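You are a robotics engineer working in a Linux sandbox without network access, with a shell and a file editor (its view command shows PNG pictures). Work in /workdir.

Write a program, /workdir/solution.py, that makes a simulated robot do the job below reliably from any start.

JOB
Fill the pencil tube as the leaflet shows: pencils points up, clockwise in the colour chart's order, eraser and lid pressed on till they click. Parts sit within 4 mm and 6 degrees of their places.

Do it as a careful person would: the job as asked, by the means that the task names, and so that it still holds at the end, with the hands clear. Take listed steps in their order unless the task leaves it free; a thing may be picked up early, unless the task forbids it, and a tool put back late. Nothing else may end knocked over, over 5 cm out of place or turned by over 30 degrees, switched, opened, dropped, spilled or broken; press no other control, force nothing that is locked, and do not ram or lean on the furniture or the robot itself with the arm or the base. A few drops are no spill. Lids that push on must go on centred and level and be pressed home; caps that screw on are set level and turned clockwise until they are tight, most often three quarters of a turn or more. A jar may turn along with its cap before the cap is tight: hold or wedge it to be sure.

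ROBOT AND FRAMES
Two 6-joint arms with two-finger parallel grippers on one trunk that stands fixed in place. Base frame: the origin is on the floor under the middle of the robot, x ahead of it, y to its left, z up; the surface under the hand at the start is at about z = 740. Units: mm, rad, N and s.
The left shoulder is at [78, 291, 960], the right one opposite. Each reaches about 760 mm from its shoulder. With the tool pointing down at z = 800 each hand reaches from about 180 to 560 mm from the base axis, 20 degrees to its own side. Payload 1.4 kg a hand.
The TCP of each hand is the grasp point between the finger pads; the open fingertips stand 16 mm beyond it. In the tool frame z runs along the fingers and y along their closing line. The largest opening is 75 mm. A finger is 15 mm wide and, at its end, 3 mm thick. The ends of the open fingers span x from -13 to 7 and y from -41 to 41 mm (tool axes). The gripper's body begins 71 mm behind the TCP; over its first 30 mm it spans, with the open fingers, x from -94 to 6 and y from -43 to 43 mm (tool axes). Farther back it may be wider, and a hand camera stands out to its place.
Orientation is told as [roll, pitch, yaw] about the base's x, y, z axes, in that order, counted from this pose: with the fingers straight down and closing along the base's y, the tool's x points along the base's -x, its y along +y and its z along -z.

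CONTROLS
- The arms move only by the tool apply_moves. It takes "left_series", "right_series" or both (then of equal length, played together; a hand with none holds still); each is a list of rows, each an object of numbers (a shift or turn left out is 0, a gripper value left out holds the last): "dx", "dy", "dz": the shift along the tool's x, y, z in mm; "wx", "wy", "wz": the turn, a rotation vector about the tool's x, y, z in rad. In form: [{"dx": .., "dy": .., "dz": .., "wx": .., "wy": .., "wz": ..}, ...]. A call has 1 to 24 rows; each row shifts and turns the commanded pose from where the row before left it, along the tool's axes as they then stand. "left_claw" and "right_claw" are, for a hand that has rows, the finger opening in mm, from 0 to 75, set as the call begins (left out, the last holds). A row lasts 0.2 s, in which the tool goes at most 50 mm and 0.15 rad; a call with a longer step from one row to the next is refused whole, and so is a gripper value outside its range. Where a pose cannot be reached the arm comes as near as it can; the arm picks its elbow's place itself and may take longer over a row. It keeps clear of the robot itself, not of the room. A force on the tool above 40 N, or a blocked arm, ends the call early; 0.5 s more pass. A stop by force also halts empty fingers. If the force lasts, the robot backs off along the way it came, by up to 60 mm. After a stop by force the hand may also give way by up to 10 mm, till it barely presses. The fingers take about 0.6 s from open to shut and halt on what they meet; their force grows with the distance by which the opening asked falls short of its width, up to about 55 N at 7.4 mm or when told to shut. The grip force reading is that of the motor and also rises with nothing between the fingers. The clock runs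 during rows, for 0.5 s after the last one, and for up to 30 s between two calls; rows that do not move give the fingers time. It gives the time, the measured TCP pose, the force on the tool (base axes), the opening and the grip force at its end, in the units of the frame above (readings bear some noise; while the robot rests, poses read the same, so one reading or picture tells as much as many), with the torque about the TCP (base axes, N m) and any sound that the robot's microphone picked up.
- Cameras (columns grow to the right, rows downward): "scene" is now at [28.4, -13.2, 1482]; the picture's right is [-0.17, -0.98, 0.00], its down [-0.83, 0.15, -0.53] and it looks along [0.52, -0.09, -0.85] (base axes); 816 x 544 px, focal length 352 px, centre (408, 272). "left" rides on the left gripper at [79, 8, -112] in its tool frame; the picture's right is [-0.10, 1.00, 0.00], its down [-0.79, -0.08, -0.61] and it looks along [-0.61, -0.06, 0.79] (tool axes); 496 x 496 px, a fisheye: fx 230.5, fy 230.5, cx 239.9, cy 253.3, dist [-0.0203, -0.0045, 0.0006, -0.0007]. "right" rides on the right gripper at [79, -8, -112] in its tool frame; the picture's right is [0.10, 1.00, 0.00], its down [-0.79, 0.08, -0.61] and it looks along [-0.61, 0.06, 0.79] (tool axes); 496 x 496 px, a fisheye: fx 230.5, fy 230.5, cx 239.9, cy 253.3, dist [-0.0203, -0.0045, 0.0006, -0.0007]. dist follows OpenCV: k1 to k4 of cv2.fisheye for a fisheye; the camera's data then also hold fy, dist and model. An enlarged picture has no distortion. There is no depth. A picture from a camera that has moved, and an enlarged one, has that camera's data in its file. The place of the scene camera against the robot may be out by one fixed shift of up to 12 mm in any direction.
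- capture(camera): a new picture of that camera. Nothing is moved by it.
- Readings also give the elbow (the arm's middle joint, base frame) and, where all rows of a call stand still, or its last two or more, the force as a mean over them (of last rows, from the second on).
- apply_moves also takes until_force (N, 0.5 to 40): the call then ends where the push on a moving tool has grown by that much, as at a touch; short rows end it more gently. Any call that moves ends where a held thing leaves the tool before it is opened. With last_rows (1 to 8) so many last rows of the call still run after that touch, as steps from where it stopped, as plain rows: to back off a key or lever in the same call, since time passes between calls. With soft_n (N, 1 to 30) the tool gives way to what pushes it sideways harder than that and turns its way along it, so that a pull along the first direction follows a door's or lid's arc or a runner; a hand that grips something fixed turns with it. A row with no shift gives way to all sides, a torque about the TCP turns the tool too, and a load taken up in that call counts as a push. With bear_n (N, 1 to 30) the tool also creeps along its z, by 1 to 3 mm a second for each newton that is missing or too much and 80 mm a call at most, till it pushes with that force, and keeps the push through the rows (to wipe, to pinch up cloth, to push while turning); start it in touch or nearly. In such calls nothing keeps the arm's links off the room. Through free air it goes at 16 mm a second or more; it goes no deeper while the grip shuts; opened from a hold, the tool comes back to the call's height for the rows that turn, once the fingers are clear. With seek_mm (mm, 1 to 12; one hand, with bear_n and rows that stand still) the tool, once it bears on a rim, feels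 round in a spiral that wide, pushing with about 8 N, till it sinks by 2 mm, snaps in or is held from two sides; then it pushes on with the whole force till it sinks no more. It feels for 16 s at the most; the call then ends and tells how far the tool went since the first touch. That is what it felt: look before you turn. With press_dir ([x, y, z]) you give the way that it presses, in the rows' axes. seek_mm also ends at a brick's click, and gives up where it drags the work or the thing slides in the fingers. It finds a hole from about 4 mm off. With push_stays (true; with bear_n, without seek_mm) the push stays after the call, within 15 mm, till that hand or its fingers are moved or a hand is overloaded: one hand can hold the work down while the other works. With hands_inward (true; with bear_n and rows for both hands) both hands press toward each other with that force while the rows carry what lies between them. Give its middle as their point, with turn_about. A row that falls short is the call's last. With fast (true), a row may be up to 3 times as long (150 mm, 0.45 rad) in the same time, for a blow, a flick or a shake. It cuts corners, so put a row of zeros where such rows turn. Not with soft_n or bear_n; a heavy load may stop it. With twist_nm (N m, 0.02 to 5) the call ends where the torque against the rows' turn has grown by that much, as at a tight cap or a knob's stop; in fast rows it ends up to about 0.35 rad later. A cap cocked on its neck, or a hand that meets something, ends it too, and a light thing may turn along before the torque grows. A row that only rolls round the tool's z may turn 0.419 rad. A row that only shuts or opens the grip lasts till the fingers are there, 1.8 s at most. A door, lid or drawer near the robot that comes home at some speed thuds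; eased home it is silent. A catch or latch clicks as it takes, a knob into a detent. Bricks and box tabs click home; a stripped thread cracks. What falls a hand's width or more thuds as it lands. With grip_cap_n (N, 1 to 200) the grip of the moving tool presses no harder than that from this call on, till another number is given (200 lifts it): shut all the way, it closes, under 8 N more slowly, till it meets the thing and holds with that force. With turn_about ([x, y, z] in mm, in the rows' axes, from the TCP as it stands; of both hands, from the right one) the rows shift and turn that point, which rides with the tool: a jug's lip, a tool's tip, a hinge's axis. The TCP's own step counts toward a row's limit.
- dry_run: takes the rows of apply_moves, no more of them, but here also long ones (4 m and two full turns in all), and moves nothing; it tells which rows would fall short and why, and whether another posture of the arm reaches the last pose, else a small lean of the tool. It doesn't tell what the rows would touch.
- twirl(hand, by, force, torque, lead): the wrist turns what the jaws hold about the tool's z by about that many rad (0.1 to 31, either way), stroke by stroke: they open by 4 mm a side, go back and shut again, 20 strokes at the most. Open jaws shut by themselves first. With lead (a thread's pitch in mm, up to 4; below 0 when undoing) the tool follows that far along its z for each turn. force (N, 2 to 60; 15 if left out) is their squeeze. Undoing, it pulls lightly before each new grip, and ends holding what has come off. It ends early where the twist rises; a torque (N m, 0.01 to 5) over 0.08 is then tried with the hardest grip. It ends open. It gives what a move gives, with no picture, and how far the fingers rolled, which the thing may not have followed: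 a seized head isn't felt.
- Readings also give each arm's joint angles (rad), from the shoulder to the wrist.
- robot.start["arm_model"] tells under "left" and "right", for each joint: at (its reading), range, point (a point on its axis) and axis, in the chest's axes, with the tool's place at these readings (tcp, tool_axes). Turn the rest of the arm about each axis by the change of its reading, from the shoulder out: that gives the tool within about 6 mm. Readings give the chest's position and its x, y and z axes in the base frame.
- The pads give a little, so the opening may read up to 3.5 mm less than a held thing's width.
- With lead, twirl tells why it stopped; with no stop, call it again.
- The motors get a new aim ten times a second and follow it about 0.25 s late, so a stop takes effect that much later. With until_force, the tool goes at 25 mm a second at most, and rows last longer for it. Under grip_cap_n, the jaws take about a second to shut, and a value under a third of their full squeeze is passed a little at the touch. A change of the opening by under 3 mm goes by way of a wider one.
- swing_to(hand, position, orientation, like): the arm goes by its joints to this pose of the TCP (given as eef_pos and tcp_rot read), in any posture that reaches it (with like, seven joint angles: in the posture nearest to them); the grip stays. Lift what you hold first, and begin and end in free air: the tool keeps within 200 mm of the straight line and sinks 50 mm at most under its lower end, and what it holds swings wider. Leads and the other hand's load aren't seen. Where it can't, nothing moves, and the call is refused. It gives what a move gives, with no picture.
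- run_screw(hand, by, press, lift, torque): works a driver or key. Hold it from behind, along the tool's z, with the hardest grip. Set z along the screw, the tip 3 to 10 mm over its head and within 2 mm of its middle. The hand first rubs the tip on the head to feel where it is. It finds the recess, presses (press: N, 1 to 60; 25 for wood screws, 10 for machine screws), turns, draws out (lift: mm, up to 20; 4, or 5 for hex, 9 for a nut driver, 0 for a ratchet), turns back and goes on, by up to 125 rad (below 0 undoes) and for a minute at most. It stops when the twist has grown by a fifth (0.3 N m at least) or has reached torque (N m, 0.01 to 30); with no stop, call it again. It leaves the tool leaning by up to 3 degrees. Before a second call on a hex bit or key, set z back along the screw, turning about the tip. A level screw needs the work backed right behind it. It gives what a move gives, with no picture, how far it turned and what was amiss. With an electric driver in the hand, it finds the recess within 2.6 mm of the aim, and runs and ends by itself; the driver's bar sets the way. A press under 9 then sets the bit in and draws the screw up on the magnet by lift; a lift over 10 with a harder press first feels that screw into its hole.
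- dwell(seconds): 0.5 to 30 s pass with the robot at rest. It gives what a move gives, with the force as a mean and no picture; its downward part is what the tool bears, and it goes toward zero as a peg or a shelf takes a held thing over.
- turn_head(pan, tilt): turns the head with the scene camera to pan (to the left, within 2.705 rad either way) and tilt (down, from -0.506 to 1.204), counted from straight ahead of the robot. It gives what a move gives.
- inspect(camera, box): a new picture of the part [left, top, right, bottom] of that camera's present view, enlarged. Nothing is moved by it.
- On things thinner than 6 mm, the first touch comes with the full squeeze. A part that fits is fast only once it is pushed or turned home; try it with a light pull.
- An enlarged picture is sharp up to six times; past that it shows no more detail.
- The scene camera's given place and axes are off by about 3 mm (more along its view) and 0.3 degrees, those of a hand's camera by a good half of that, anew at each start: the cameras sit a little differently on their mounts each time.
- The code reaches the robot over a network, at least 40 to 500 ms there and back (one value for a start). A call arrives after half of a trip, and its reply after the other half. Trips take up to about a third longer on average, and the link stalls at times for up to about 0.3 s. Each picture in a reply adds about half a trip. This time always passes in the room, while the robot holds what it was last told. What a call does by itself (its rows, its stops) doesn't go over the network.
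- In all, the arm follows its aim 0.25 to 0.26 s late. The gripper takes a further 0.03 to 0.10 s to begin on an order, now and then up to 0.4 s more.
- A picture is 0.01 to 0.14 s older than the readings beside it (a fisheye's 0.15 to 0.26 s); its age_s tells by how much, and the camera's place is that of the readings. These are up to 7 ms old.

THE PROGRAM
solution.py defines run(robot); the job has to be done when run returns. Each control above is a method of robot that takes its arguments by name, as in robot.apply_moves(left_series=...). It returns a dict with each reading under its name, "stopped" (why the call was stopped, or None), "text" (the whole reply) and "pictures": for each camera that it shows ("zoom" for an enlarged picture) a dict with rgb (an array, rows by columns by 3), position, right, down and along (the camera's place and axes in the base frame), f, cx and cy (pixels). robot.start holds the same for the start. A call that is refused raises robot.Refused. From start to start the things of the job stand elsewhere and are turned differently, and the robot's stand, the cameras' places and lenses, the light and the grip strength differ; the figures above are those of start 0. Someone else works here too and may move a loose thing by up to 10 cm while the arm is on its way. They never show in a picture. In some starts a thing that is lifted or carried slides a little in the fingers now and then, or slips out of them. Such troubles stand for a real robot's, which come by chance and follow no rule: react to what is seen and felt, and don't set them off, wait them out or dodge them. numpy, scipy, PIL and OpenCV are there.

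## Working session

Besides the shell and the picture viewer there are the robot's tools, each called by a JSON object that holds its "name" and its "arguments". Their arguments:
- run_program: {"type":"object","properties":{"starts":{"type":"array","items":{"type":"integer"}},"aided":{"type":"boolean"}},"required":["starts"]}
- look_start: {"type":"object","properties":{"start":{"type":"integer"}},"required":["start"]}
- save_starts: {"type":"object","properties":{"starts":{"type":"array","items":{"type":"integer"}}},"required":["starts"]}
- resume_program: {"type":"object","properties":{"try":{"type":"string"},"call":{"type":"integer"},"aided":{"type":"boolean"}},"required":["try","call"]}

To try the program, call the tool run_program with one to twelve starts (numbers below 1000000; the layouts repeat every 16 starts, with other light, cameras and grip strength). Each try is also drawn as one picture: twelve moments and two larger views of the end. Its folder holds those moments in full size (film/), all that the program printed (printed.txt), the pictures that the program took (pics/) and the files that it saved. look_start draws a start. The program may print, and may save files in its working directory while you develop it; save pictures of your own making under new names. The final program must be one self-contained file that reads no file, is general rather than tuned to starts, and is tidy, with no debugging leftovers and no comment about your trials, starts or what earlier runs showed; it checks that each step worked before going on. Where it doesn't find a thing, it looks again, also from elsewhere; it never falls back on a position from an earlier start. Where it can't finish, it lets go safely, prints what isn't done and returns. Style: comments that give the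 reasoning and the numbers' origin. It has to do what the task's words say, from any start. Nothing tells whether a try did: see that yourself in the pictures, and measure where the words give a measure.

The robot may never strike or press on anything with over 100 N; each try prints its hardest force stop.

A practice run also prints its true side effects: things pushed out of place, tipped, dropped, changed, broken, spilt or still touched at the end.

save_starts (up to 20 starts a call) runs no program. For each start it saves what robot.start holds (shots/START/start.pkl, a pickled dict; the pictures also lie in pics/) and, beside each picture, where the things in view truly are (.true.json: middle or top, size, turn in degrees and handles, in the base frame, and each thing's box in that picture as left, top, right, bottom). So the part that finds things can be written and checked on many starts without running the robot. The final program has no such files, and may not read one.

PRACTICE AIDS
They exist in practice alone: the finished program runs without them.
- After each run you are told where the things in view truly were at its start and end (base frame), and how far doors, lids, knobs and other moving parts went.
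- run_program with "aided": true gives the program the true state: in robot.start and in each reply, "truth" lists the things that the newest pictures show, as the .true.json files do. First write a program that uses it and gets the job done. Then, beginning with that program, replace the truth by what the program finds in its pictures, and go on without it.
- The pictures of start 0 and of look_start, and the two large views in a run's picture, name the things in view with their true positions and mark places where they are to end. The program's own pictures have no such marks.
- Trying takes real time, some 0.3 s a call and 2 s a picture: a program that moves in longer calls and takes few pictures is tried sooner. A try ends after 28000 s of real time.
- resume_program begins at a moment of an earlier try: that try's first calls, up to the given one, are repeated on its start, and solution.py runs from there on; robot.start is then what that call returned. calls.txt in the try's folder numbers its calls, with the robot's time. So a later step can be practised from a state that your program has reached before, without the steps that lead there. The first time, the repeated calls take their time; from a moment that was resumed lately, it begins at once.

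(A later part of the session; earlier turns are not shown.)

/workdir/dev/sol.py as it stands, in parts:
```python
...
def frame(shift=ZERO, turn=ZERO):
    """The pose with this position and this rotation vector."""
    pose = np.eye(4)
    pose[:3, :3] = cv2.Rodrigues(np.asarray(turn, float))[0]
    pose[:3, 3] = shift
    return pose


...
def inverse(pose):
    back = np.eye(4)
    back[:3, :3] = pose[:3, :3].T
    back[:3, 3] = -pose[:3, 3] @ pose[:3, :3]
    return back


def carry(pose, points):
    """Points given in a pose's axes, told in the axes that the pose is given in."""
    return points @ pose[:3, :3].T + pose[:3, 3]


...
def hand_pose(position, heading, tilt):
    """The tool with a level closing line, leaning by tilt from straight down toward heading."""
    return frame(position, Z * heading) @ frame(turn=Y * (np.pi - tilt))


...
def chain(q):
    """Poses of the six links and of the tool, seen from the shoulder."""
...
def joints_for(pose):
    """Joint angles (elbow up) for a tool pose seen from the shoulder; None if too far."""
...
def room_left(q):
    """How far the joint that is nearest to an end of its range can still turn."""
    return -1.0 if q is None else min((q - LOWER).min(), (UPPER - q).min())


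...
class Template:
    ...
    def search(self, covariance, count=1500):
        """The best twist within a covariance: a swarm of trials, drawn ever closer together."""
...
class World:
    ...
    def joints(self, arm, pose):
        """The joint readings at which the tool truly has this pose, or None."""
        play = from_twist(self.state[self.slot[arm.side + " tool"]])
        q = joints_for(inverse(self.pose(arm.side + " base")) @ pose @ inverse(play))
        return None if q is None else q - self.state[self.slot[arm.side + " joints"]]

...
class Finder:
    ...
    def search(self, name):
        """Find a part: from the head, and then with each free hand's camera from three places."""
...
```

```bash
cd /workdir/dev; export OMP_NUM_THREADS=1; python - <<'E'
from sol import *
import re,json
for l in open('../runs/021_start0/log.txt'):
    if l.startswith('DRY'):
        y,z,t,hd=map(float,l.split()[1:5]);m=re.search(r'\(row (\d+): ([^;]*); short by ([\d.]+) mm',l)
        if not m: print(y,z,t,hd,'free');continue
        x=470-15*(int(m[1])-2)+float(m[3]);A=hand_pose([x,y,z],hd,t);q=joints_for(inverse(frame([60,-300,960]))@A)
        L=[frame([60,-300,960])@T for T in chain(q)];c=carry(A,np.array([86,0,-121.]));w=L[4][:3,3];wp=L[3][:3,3]
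        print(f'{y:.0f} {z:.0f} {t} {hd} x={x:.0f} {m[2][-12:]} cam',c.round(),'wrist',w.round(),'r',np.hypot(*(c[:2]-[60,-300])).round(),'room',room_left(q).round(2))
for l in open('../runs/020_start15/joints.jsonl'):
    d=json.loads(l)
    if not d['ok']:
        L=[frame([60,-300,960])@T for T in chain(np.array(d['a1']))];print(L[-1][:3,3].round(),carry(L[-1],np.array([86,0,-121.])).round());break
E
```

```text
-480 755 0.6 0.0 x=206 robot's body cam [  67. -480.  806.] wrist [ 148. -480.  917.] r 180.0 room 0.31
-480 755 0.45 0.5 x=210 robot's body cam [  96. -542.  827.] wrist [ 181. -496.  924.] r 245.0 room 0.52
-480 830 0.6 0.0 x=191 robot's body cam [  52. -480.  881.] wrist [ 133. -480.  992.] r 180.0 room 0.41
-480 830 0.45 0.5 x=180 robot's body cam [  66. -542.  902.] wrist [ 151. -496.  999.] r 242.0 room 0.42
-480.0 900.0 0.6 0.0 free
-480.0 900.0 0.45 0.5 free
-480.0 1000.0 0.6 0.0 free
-480 1000 0.45 0.5 x=145 he shoulder) cam [  31. -542. 1072.] wrist [ 116. -496. 1169.] r 244.0 room -0.0
-400 755 0.6 0.0 x=318 robot's body cam [ 179. -400.  806.] wrist [ 260. -400.  917.] r 155.0 room 0.33
-400 755 0.45 0.5 x=225 robot's body cam [ 111. -462.  827.] wrist [ 196. -416.  924.] r 170.0 room 0.26
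-400 830 0.6 0.0 x=233 robot's body cam [  94. -400.  881.] wrist [ 175. -400.  992.] r 106.0 room 0.22
-400 830 0.45 0.5 x=208 robot's body cam [  94. -462.  902.] wrist [ 179. -416.  999.] r 166.0 room 0.37
-400 900 0.6 0.0 x=155 robot's body cam [  16. -400.  951.] wrist [  97. -400. 1062.] r 109.0 room 0.41
-400 900 0.45 0.5 x=156 robot's body cam [  42. -462.  972.] wrist [ 127. -416. 1069.] r 163.0 room 0.39
-400.0 1000.0 0.6 0.0 free
-400 1000 0.45 0.5 x=157 he shoulder) cam [  43. -462. 1072.] wrist [ 128. -416. 1169.] r 163.0 room 0.0
-300 755 0.6 0.0 x=318 robot's body cam [ 179. -300.  806.] wrist [ 260. -300.  917.] r 119.0 room 0.22
-300 755 0.45 0.5 x=293 robot's body cam [ 179. -362.  827.] wrist [ 264. -316.  924.] r 134.0 room 0.3
-300 830 0.6 0.0 x=257 robot's body cam [ 118. -300.  881.] wrist [ 199. -300.  992.] r 58.0 room 0.14
-300 830 0.45 0.5 x=208 robot's body cam [  94. -362.  902.] wrist [ 179. -316.  999.] r 71.0 room 0.18
-300 900 0.6 0.0 x=284 robot's body cam [ 145. -300.  951.] wrist [ 226. -300. 1062.] r 85.0 room 0.44
-300 900 0.45 0.5 x=197 robot's body cam [  83. -362.  972.] wrist [ 168. -316. 1069.] r 66.0 room 0.42
-300.0 1000.0 0.6 0.0 free
-300.0 1000.0 0.45 0.5 free
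-200 755 0.6 0.0 x=318 robot's body cam [ 179. -200.  806.] wrist [ 260. -200.  917.] r 155.0 room 0.33
-200 755 0.45 0.5 x=293 robot's body cam [ 179. -262.  827.] wrist [ 264. -216.  924.] r 125.0 room 0.35
-200 830 0.6 0.0 x=250 robot's body cam [ 111. -200.  881.] wrist [ 192. -200.  992.] r 112.0 room 0.25
-200 830 0.45 0.5 x=226 robot's body cam [ 112. -262.  902.] wrist [ 197. -216.  999.] r 64.0 room 0.27
-200 900 0.6 0.0 x=156 robot's body cam [  17. -200.  951.] wrist [  98. -200. 1062.] r 109.0 room 0.41
-200 900 0.45 0.5 x=249 robot's body cam [ 135. -262.  972.] wrist [ 220. -216. 1069.] r 84.0 room 0.54
-200.0 1000.0 0.6 0.0 free
-200.0 1000.0 0.45 0.5 free
-100 755 0.6 0.0 x=318 robot's body cam [ 179. -100.  806.] wrist [ 260. -100.  917.] r 233.0 room 0.6
-100 755 0.45 0.5 x=293 robot's body cam [ 179. -162.  827.] wrist [ 264. -116.  924.] r 182.0 room 0.58
-100 830 0.6 0.0 x=190 robot's body cam [  51. -100.  881.] wrist [ 132. -100.  992.] r 200.0 room 0.49
-100 830 0.45 0.5 x=208 robot's body cam [  94. -162.  902.] wrist [ 179. -116.  999.] r 142.0 room 0.47
-100.0 900.0 0.6 0.0 free
-100.0 900.0 0.45 0.5 free
-100.0 1000.0 0.6 0.0 free
-100.0 1000.0 0.45 0.5 free
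0 755 0.6 0.0 x=319 robot's body cam [180.   0. 806.] wrist [261.   0. 917.] r 323.0 room 0.99
0 755 0.45 0.5 x=292 robot's body cam [178. -62. 827.] wrist [263. -16. 924.] r 265.0 room 0.92
0 830 0.6 0.0 x=191 robot's body cam [ 52.   0. 881.] wrist [133.   0. 992.] r 300.0 room 0.78
0 830 0.45 0.5 x=208 robot's body cam [ 94. -62. 902.] wrist [179. -16. 999.] r 240.0 room 0.83
0.0 900.0 0.6 0.0 free
0.0 900.0 0.45 0.5 free
0.0 1000.0 0.6 0.0 free
0.0 1000.0 0.45 0.5 free
[ 310. -288.  798.] [ 179. -296.  868.]
```

```bash
cd /workdir/dev; cp wrapper.py ../solution.py; cat wrapper.py; cat build.sh; wc -l parts/*.py; cat parts/0_head.py parts/1_arm.py
```

```text
import sys
sys.path.insert(0,'/workdir/dev')
import h
from h import *
def run(robot):
    t0=time.time()
    try: sol.run(install(robot))
    except Exception: log(traceback.format_exc(limit=-3));print('CRASH')
    log('wall',time.time()-t0,h.SPY.wall,'cpu',time.process_time())
#!/bin/bash
cd /workdir/dev; cat parts/*.py > sol.py
  108 parts/0_head.py
  135 parts/1_arm.py
  131 parts/2_shapes.py
  180 parts/3_picture.py
  246 parts/4_world.py
  207 parts/5_rig.py
  163 parts/6_find.py
  519 parts/7_job.py
 1689 total
"""Fill the pencil tube as the leaflet shows.

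Order of work: tube into the holder, insert into the tube, eraser onto the insert's pin,
ten pencils points up and clockwise in the chart's order, lid on.

The fits leave about a millimetre of play, while the arms' readings are off by several
millimetres and degrees. So one Kalman filter (World) holds the errors of the cameras and
arms together with the poses of all parts, and every picture corrects it by fitting the
parts' known outlines to the picture's edges. The arms (Arm) are steered joint by joint
against their friction. Job holds the steps and their checks.

Units: mm, rad, N, s. Poses are 4 x 4 matrices; a twist is a shift and a rotation vector.
"""
import itertools
from collections import namedtuple
from contextlib import suppress
from functools import cached_property, partial

import cv2
import numpy as np
from scipy.ndimage import gaussian_filter1d
from scipy.optimize import linear_sum_assignment
from scipy.spatial import ConvexHull

X, Y, Z = np.eye(3)
ZERO = np.zeros(3)
TABLE = 740.0  # height of the table top, from the task; it defines the estimate's heights


class Setback(Exception):
    """A step did not work; the step is tried again from its beginning."""


# ------------------------------------------------------------------ rigid motions

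def unit(v):
    return v / (np.linalg.norm(v, axis=-1, keepdims=True) + 1e-12)


def frame(shift=ZERO, turn=ZERO):
    """The pose with this position and this rotation vector."""
    pose = np.eye(4)
    pose[:3, :3] = cv2.Rodrigues(np.asarray(turn, float))[0]
    pose[:3, 3] = shift
    return pose


def from_axes(origin, x, y, z):
    return np.vstack([np.column_stack([x, y, z, origin]), [0, 0, 0, 1]])


def from_twist(twist):
    return frame(twist[:3], twist[3:])


def twist_of(pose):
    return np.concatenate([pose[:3, 3], cv2.Rodrigues(pose[:3, :3])[0].ravel()])


def inverse(pose):
    back = np.eye(4)
    back[:3, :3] = pose[:3, :3].T
    back[:3, 3] = -pose[:3, 3] @ pose[:3, :3]
    return back


def carry(pose, points):
    """Points given in a pose's axes, told in the axes that the pose is given in."""
    return points @ pose[:3, :3].T + pose[:3, 3]


def shifted(pose, shift):
    moved = pose.copy()
    moved[:3, 3] += shift
    return moved


def adjoint(pose):
    """Maps a small twist in a pose's own axes to the same motion in the outer axes."""
    matrix = np.zeros((6, 6))
    matrix[:3, :3] = matrix[3:, 3:] = pose[:3, :3]
    matrix[:3, 3:] = np.cross(pose[:3, 3], pose[:3, :3].T).T
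    return matrix


def along(origin, axis, across=Z):
    """A pose whose z runs along axis and whose y lies as near to across as it can."""
    x = unit(np.cross(across, axis))
    return from_axes(origin, x, np.cross(axis, x), axis)


def hand_pose(position, heading, tilt):
    """The tool with a level closing line, leaning by tilt from straight down toward heading."""
    return frame(position, Z * heading) @ frame(turn=Y * (np.pi - tilt))


def bearing(v):
    return np.arctan2(v[1], v[0])


def wrap(angle):
    return (angle + np.pi) % (2 * np.pi) - np.pi


def circle(radius, height, count):
    angles = 2 * np.pi * np.arange(count) / count
    return np.column_stack([radius * np.cos(angles), radius * np.sin(angles), np.full(count, height)])


# ------------------------------------------------------------------ the arms

# Joint axes, the links after them and the ranges, as robot.start["arm_model"] tells them.
# The last link ends at the TCP. Angles count as for the right arm; the left is its mirror.
AXES = np.array([Z, Y, Y, Y, X, Z])
LINKS = np.array([[20, 0, 0], [0, 0, 264], [-60, 0, 245], [0, 0, 74], [0, 0, 0], [44, 0, 166.3]])
LOWER = np.array([-2.583, -1.536, 0.3, -1.536, -1.536, -2.059])
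UPPER = np.array([3.019, 2.059, 3.054, 1.536, 1.536, 2.059])

# A joint moves only once its aim is this far ahead (rad, measured in small steps).
FRICTION = np.array([0.006, 0.022, 0.016, 0.018, 0.010, 0.009])
# Torque per radian of aim beyond that (N m, measured by pressing on the table).
STIFFNESS = np.array([70.0, 65.0, 75.0, 13.0, 11.0, 10.0])
# The soft wrist joints trail the others by about 0.09 s, which is this part of a row.
WRIST_LEAD = np.array([0, 0, 0, 0.45, 0.45, 0.45])


class Hull:
    """A convex piece of the robot: its faces for lines of sight, its skin for clearances."""

    def __init__(self, corners):
        corners = np.array(corners, float)
        faces = np.unique(ConvexHull(corners).equations.round(4), axis=0)
        self.faces = np.resize(faces, (12, 4))  # repeated to one length, so that hulls stack
        halves = [(a + b) / 2 for a, b in itertools.combinations(corners, 2)]
        self.skin = np.unique(np.vstack([corners, halves]), axis=0)


def block(*ranges):
    return Hull(list(itertools.product(*ranges)))


# Pieces by the link that carries them (6 is the tool), from the task's figures and pictures.
PIECES = [(1, block((-33, 33), (-35, 35), (-30, 290))),
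          (2, block((-88, 28), (-34, 34), (-28, 70))),
          (2, block((-86, -34), (-27, 27), (70, 272))),
          (3, block((-70, 30), (-32, 32), (0, 102))),
          (6, block((-74, -14), (-30, 30), (-166, -95))),
          (6, block((-94, 6), (-46, 46), (-101, -70))),
          (6, block((-22, 75), (-12, 12), (-134, -120))),
          (6, block((70, 102), (-21, 21), (-137, -106)))]
# A finger is a wedge: (x, thickness, z) of its corners, with the pad's face at y = 0.
FINGER = [(3, 3, 16), (-7.5, 3, 16), (10, 25, -69), (-89, 12, -69)]
FINGERS = {side: Hull([(x, side * y, z) for x, thick, z in FINGER for y in (0, thick)])
           for side in (1, -1)}


def chain(q):
    """Poses of the six links and of the tool, seen from the shoulder."""
    poses, pose, link = [], np.eye(4), ZERO
    for axis, angle, next_link in zip(AXES, q, LINKS):
        pose = pose @ frame(link, axis * angle)
        poses.append(pose)
        link = next_link
    return poses + [pose @ frame(link)]


def joints_for(pose):
    """Joint angles (elbow up) for a tool pose seen from the shoulder; None if too far."""
    wrist = carry(pose, -LINKS[5])
    swivel = bearing(wrist)
    rest = frame(turn=-Z * swivel) @ pose
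    sway, pitch = -np.arcsin(np.clip(rest[1, 2], -1, 1)), np.arctan2(rest[0, 2], rest[2, 2])
    roll = bearing((frame(turn=-X * sway) @ frame(turn=-Y * pitch) @ rest)[:, 0])
    out = np.hypot(*wrist[:2]) - LINKS[0, 0] - LINKS[3, 2] * np.sin(pitch)
    up = wrist[2] - LINKS[3, 2] * np.cos(pitch)
    upper, fore = LINKS[1, 2], np.linalg.norm(LINKS[2])
    cosine = (out ** 2 + up ** 2 - upper ** 2 - fore ** 2) / (2 * upper * fore)
    if abs(cosine) > 1:
        return None
    bend = np.arccos(cosine)
    shoulder = np.arctan2(out, up) - np.arctan2(fore * np.sin(bend), upper + fore * cosine)
    elbow = bend + np.arctan2(-LINKS[2, 0], LINKS[2, 2])
    return np.array([swivel, shoulder, elbow, wrap(pitch - shoulder - elbow), sway, roll])


def room_left(q):
    """How far the joint that is nearest to an end of its range can still turn."""
    return -1.0 if q is None else min((q - LOWER).min(), (UPPER - q).min())


class Arm:
    """What is read from one arm and what it was told."""

    def __init__(self, side, reply):
        self.side = side
        self.outward = 1 if side == "left" else -1
        self.shoulder = frame([60, 300 * self.outward, 960])
        self.read(reply)
        self.aim = self.q.copy()
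        self.last_way = np.zeros(6)  # the way each joint last moved
        self.opening = self.width
        self.slack = {1: FRICTION.copy(), -1: FRICTION.copy()}  # learnt anew as the arm moves
        self.holds, self.parked = None, False

    def read(self, reply):
        roll, pitch, yaw = reply[self.side + "_tcp_rot"]
        pose = (frame(reply[self.side + "_eef_pos"], Z * yaw) @ frame(turn=Y * pitch)
                @ frame(turn=X * roll) @ frame(turn=Y * np.pi))
        self.q = joints_for(inverse(self.shoulder) @ pose)
        self.width = reply[self.side + "_width"]
        self.force = np.array(reply[self.side + "_force"])

    def rows_through(self, aims):
        """Rows of apply_moves that take the commanded pose through these joint angles."""
        poses = [chain(q)[-1] for q in [self.aim] + list(aims)]
        return [dict(zip(("dx", "dy", "dz", "wx", "wy", "wz"), twist_of(inverse(a) @ b).tolist()))
                for a, b in zip(poses, poses[1:])]

    def ahead(self, step):
        """How far the aim has to lead each joint for it to move the way of step."""
        return np.where(step > 0, self.slack[1], -self.slack[-1])

    def learn(self, step):
        """After a free move, the aim's lead on each moved joint is its friction there."""
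        for way, slack in self.slack.items():
            moved = step * way > 0
            lead = np.clip(way * (self.aim - self.q), 0.1 * FRICTION, 2.2 * FRICTION)
            slack[moved] += 0.7 * (lead - slack)[moved]


def between(a, b, stride, swing=0.125):
    """Even steps in the joints from a to b, in which the tool goes stride and turns swing at most."""
    count = 1
    while True:
        path = np.linspace(a, b, count + 1)
        poses = [chain(q)[-1] for q in path]
        steps = np.array([twist_of(inverse(p) @ r) for p, r in zip(poses, poses[1:])])
        excess = max(np.linalg.norm(steps[:, :3], axis=1).max() / stride,
                     np.linalg.norm(steps[:, 3:], axis=1).max() / swing)
        if excess <= 1:
            return list(path[1:])
        count = int(np.ceil(count * excess))
```

```bash
cd /workdir/dev; cat parts/5_rig.py
```

```text
# ------------------------------------------------------------------ moving and looking

# The share of an outline found on edges: true fits give 0.6 to 0.95, false ones less.
GOOD_FIT, SURE_FIT = 0.5, 0.6
# By how much a joint that is moved misses its goal (rad); the first one has backlash too.
STEER_SCATTER = np.array([0.0030, 0.0012, 0.0016, 0.0012, 0.0012, 0.0012])
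JOINT_SETS = np.array(list(itertools.product((0, 1), repeat=6)))


def allowance(within, turn=0.12):
    """The miss that may be left: sideways, in height, in lean and in turn about the upright."""
    lean = min(0.012 * within, turn)
    return np.array([within, within, max(within, 2), lean, lean, turn])


class Rig:
    """The robot's controls, kept in step with the estimate."""

    def __init__(self, robot):
        self.robot = robot
        self.arms = {side: Arm(side, robot.start) for side in ("left", "right")}
        self.views = {name: Picture(name, data) for name, data in robot.start["pictures"].items()}
        self.world = World(self.arms, self.views)
        self.mounts = {side: [] for side in self.arms}  # how cameras' and tools' readings differ
        self.clicks = 0

    def tool(self, arm):
        return self.world.pose(arm.side + " tool")

    def listen(self, reply):
        heard = str(reply.get("heard"))
        self.clicks += "snap" in heard or "click" in heard
        return reply

    def note(self, reply):
        """Take in the readings of a reply."""
        self.listen(reply)
        for arm in self.arms.values():
            before = arm.q
            arm.read(reply)
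            self.world.travelled(arm, arm.q - before)

    def play(self, arm, aims, still=1, **options):
        """Take an arm's aim through joint angles, a row each. False if it was cut short."""
        rows = arm.rows_through(aims) + [{}] * still
        if len(aims):
            arm.aim, arm.parked = aims[-1], False
        for first in range(0, len(rows), 24):
            reply = self.robot.apply_moves(**{arm.side + "_series": rows[first:first + 24]}, **options)
            self.note(reply)
            if reply["stopped"] or any("out of reach" in key for key in reply):
                arm.aim = arm.q.copy()  # the robot then commands the pose that it has got to
                return False
        return True

    def drive(self, arm, waypoints, stride, moved=np.ones(6), extra=np.zeros(6), **options):
        """Move the joints through waypoints, each aim leading its joint by friction and lag."""
        path, here = [], arm.q
        for waypoint in waypoints:
            path += between(here, waypoint, stride)
            here = waypoint
        steps = np.diff([arm.q, *path, path[-1]], axis=0)
        way = np.where(abs(steps[-2]) > 1e-6, np.sign(steps[-2]), 0) * moved
        # A joint that is to stay gets its aim eased toward the middle of its friction.
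        middle = (arm.slack[1] - arm.slack[-1]) / 2
        rest = middle + 0.6 * np.clip(arm.aim - arm.q - middle - extra, -FRICTION, FRICTION)
        leads = np.where(way != 0, arm.ahead(steps[:-1]), rest) + extra + WRIST_LEAD * steps[1:]
        aims = []
        for aim in np.clip(path + leads, LOWER + 0.005, UPPER - 0.005):
            aims += between(aims[-1] if aims else arm.aim, aim, 49, 0.149)
        arm.last_way = np.where(way != 0, way, arm.last_way)
        return self.play(arm, aims, **options)

    def travel(self, arm, goal, **options):
        """Go to joint angles through free air, drawing the hand up and back where that is needed."""
        obstacles = self.world.obstacles(arm)
        ends = [self.world.clearance(arm, q, obstacles) for q in (arm.q, goal)]
        best, best_gap = None, -np.inf
        for lifts in sorted(itertools.product((0, 0.15, 0.35, 0.6), repeat=2), key=sum):
            # Leaning the upper arm back lifts the hand; the wrist takes back most of the tilt.
            vias = [np.clip(q + lift * np.array([0, -1, 0, 0.6, 0, 0]), LOWER + 0.05, UPPER - 0.05)
                    for q, lift in zip((arm.q, goal), lifts) if lift]
            route = [arm.q, *vias, goal]
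            path = [q for a, b in zip(route, route[1:]) for q in between(a, b, 30)]
            # 35 mm cover the lag and the cut corners; next to the ends their own gap must do.
            wanted = [min(35, ends[0] + 4 * k, ends[1] + 4 * (len(path) - 1 - k)) for k in range(len(path))]
            gap = min(self.world.clearance(arm, q, obstacles) - want for q, want in zip(path, wanted))
            if gap > best_gap:
                best, best_gap = route[1:], gap
            if gap > -1:
                break
        if best_gap < -25 or not self.drive(arm, best, 42, still=3, **options):
            raise Setback(f"the {arm.side} arm found no free way")

    def park(self, arm, swing=0.9):
        """Fold an arm away to its own side, where it hides nothing."""
        goal = np.array([swing * arm.outward, -0.35, 1.95, 0.8, 0, 0])
        if abs(goal - arm.q).max() > 0.15:
            self.travel(arm, goal)
        arm.parked = True

    def relax(self, arm):
        """Bring the aims back to within the joints' friction, so that the hand pushes no more."""
        self.drive(arm, [arm.q], 10, np.zeros(6))

    def miss(self, arm, goal, point, q=None):
        """What a point of the tool and the tool's turn lack of a goal pose, in the base's axes."""
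        tool = self.world.links(arm, q)[-1]
        return np.concatenate([carry(goal, point) - carry(tool, point), twist_of(goal @ inverse(tool))[3:]])

    def steer(self, arm, goal, point, allowed, stride, push=None):
        """One step toward a goal pose, weighing the miss at a point of the tool by what is allowed.

        Every joint that moves adds its own scatter, so the step uses just the set of joints that
        promises the least miss. In touch with something, push (N) leans the aims downward as well.
        """
        motions = self.world.joint_motions(arm, carry(self.tool(arm), point))
        scaled, miss = motions / allowed[:, None], self.miss(arm, goal, point) / allowed
        solvers = np.linalg.pinv(scaled * JOINT_SETS[:, None, :])
        steps = solvers @ miss
        scatter = STEER_SCATTER * np.where(steps * arm.last_way > 0, 1, 1.5) * JOINT_SETS
        cost = ((miss - steps @ scaled.T) ** 2).sum(1) + (scatter ** 2 * (scaled ** 2).sum(0)).sum(1)
        choice = 1 + np.argmin(cost[1:])
        step = steps[choice]
        step = step + solvers[choice] @ (self.miss(arm, goal, point, arm.q + step) / allowed)
        step = (step - np.clip(0.15 * step, -0.002, 0.002)) * JOINT_SETS[choice]  # short needs no turning back
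        if room_left(arm.q + step) < 0:
            raise Setback(f"the {arm.side} arm is at the end of its reach")
        extra = -(push or 0) * motions[2] / 1000 / STIFFNESS
        if not self.drive(arm, [arm.q + step], stride, JOINT_SETS[choice], extra, still=int(abs(step).max() > 0.004)):
            raise Setback(f"the {arm.side} hand was stopped")
        if push is None:
            arm.learn(step)

    def glide(self, arm, goal, point, within, turn=0.12, stride=14, leg=45):
        """Steer along a straight line, leg by leg, until the point is within so many mm."""
        allowed, tries = allowance(within, turn), 6
        while tries > 0:
            miss = self.miss(arm, goal, point)
            if max(np.linalg.norm((miss / allowed)[:2]), abs(miss / allowed)[2:].max()) < 1:
                return
            share = 1 / np.ceil(np.linalg.norm(miss[:3]) / leg + 1e-9)
            tries -= 1 if share == 1 else 0.2
            self.steer(arm, shifted(goal, (share - 1) * miss[:3]), point, allowed, stride)
        if np.linalg.norm(self.miss(arm, goal, point)[:3]) > 2 * within + 3:
            raise Setback(f"the {arm.side} hand was held up")

    def claw(self, arm, opening, squeeze=200):
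        """Set the fingers and give them time; told to shut, they hold with squeeze newtons."""
        arm.opening = opening
        self.play(arm, [], still=5 if opening == 0 else 2, grip_cap_n=squeeze, **{arm.side + "_claw": opening})

    def picture(self, camera, points, margin):
        """A new picture, enlarged so that it holds these points even if they are margin mm off."""
        return self.enlarged(camera, self.box(self.views[camera], carry(inverse(self.world.pose(camera)), points), margin))

    def enlarged(self, camera, box):
        """A new picture of a box of the view, or of the whole view if there is no box."""
        if box is None:
            data = self.listen(self.robot.capture(camera=camera))["pictures"][camera]
        else:
            data = self.listen(self.robot.inspect(camera=camera, box=[int(v) for v in box]))["pictures"]["zoom"]
        picture = Picture(camera, data, self.views[camera].wood)
        if camera == "scene":
            self.world.offset[camera] = picture.pose
        else:  # the picture's pose is a newer reading of the arm than the last reply
            arm, mounts = self.arms[camera], self.mounts[camera]
            seat = inverse(arm.shoulder) @ picture.pose
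            mounts.append(twist_of(inverse(chain(arm.q)[-1] @ self.world.offset[camera]) @ seat))
            arm.q = joints_for(seat @ inverse(self.world.offset[camera] @ from_twist(np.median(mounts, axis=0))))
        return picture

    @staticmethod
    def box(view, points, margin):
        """The part of a view to enlarge for points (camera's axes) that may be margin mm off."""
        points = points[view.shows(points)]
        if not len(points):
            return None
        pixels = view.project(points)
        pad = 3 + margin * view.focal / np.linalg.norm(points, axis=1).min()
        low, high = pixels.min(0) - pad, pixels.max(0) + pad
        least = view.size / 6 if view.fisheye is None else 50  # past six times nothing is gained
        half = np.minimum(np.maximum(high - low, least), view.size) / 2
        middle = np.clip((low + high) / 2, half, view.size - half)
        # A fisheye's box is enlarged only if its corners lie within 63 degrees (247 pixels).
        for _ in range(12):
            if view.fisheye is None or np.linalg.norm(abs(middle - view.centre) + half) < 247:
                return [*(middle - half), *(middle + half)]
            middle, half = middle - unit(middle - view.centre), half - half / half.max()
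        return None

    def look(self, camera, names, focus=None):
        """Measure parts in one picture. Per part: True if seen, False if not there, None if hidden."""
        world = self.world
        if focus is None:
            focus = np.vstack([carry(world.pose(name), SHAPES[name].skin) for name in names])
        margin = 2.5 * np.sqrt(np.diag(world.doubt(names[0], camera)[0])[:3].max())
        picture, seen = self.picture(camera, focus, margin), {}
        for name in names:
            world.loosen(name, FIT_FLOOR / 2)  # the same view again is no fresh evidence
            fit = world.fit(picture, name)
            seen[name] = fit and bool(fit.quality > GOOD_FIT)
            if seen[name]:
                world.accept(fit)
        return seen
```

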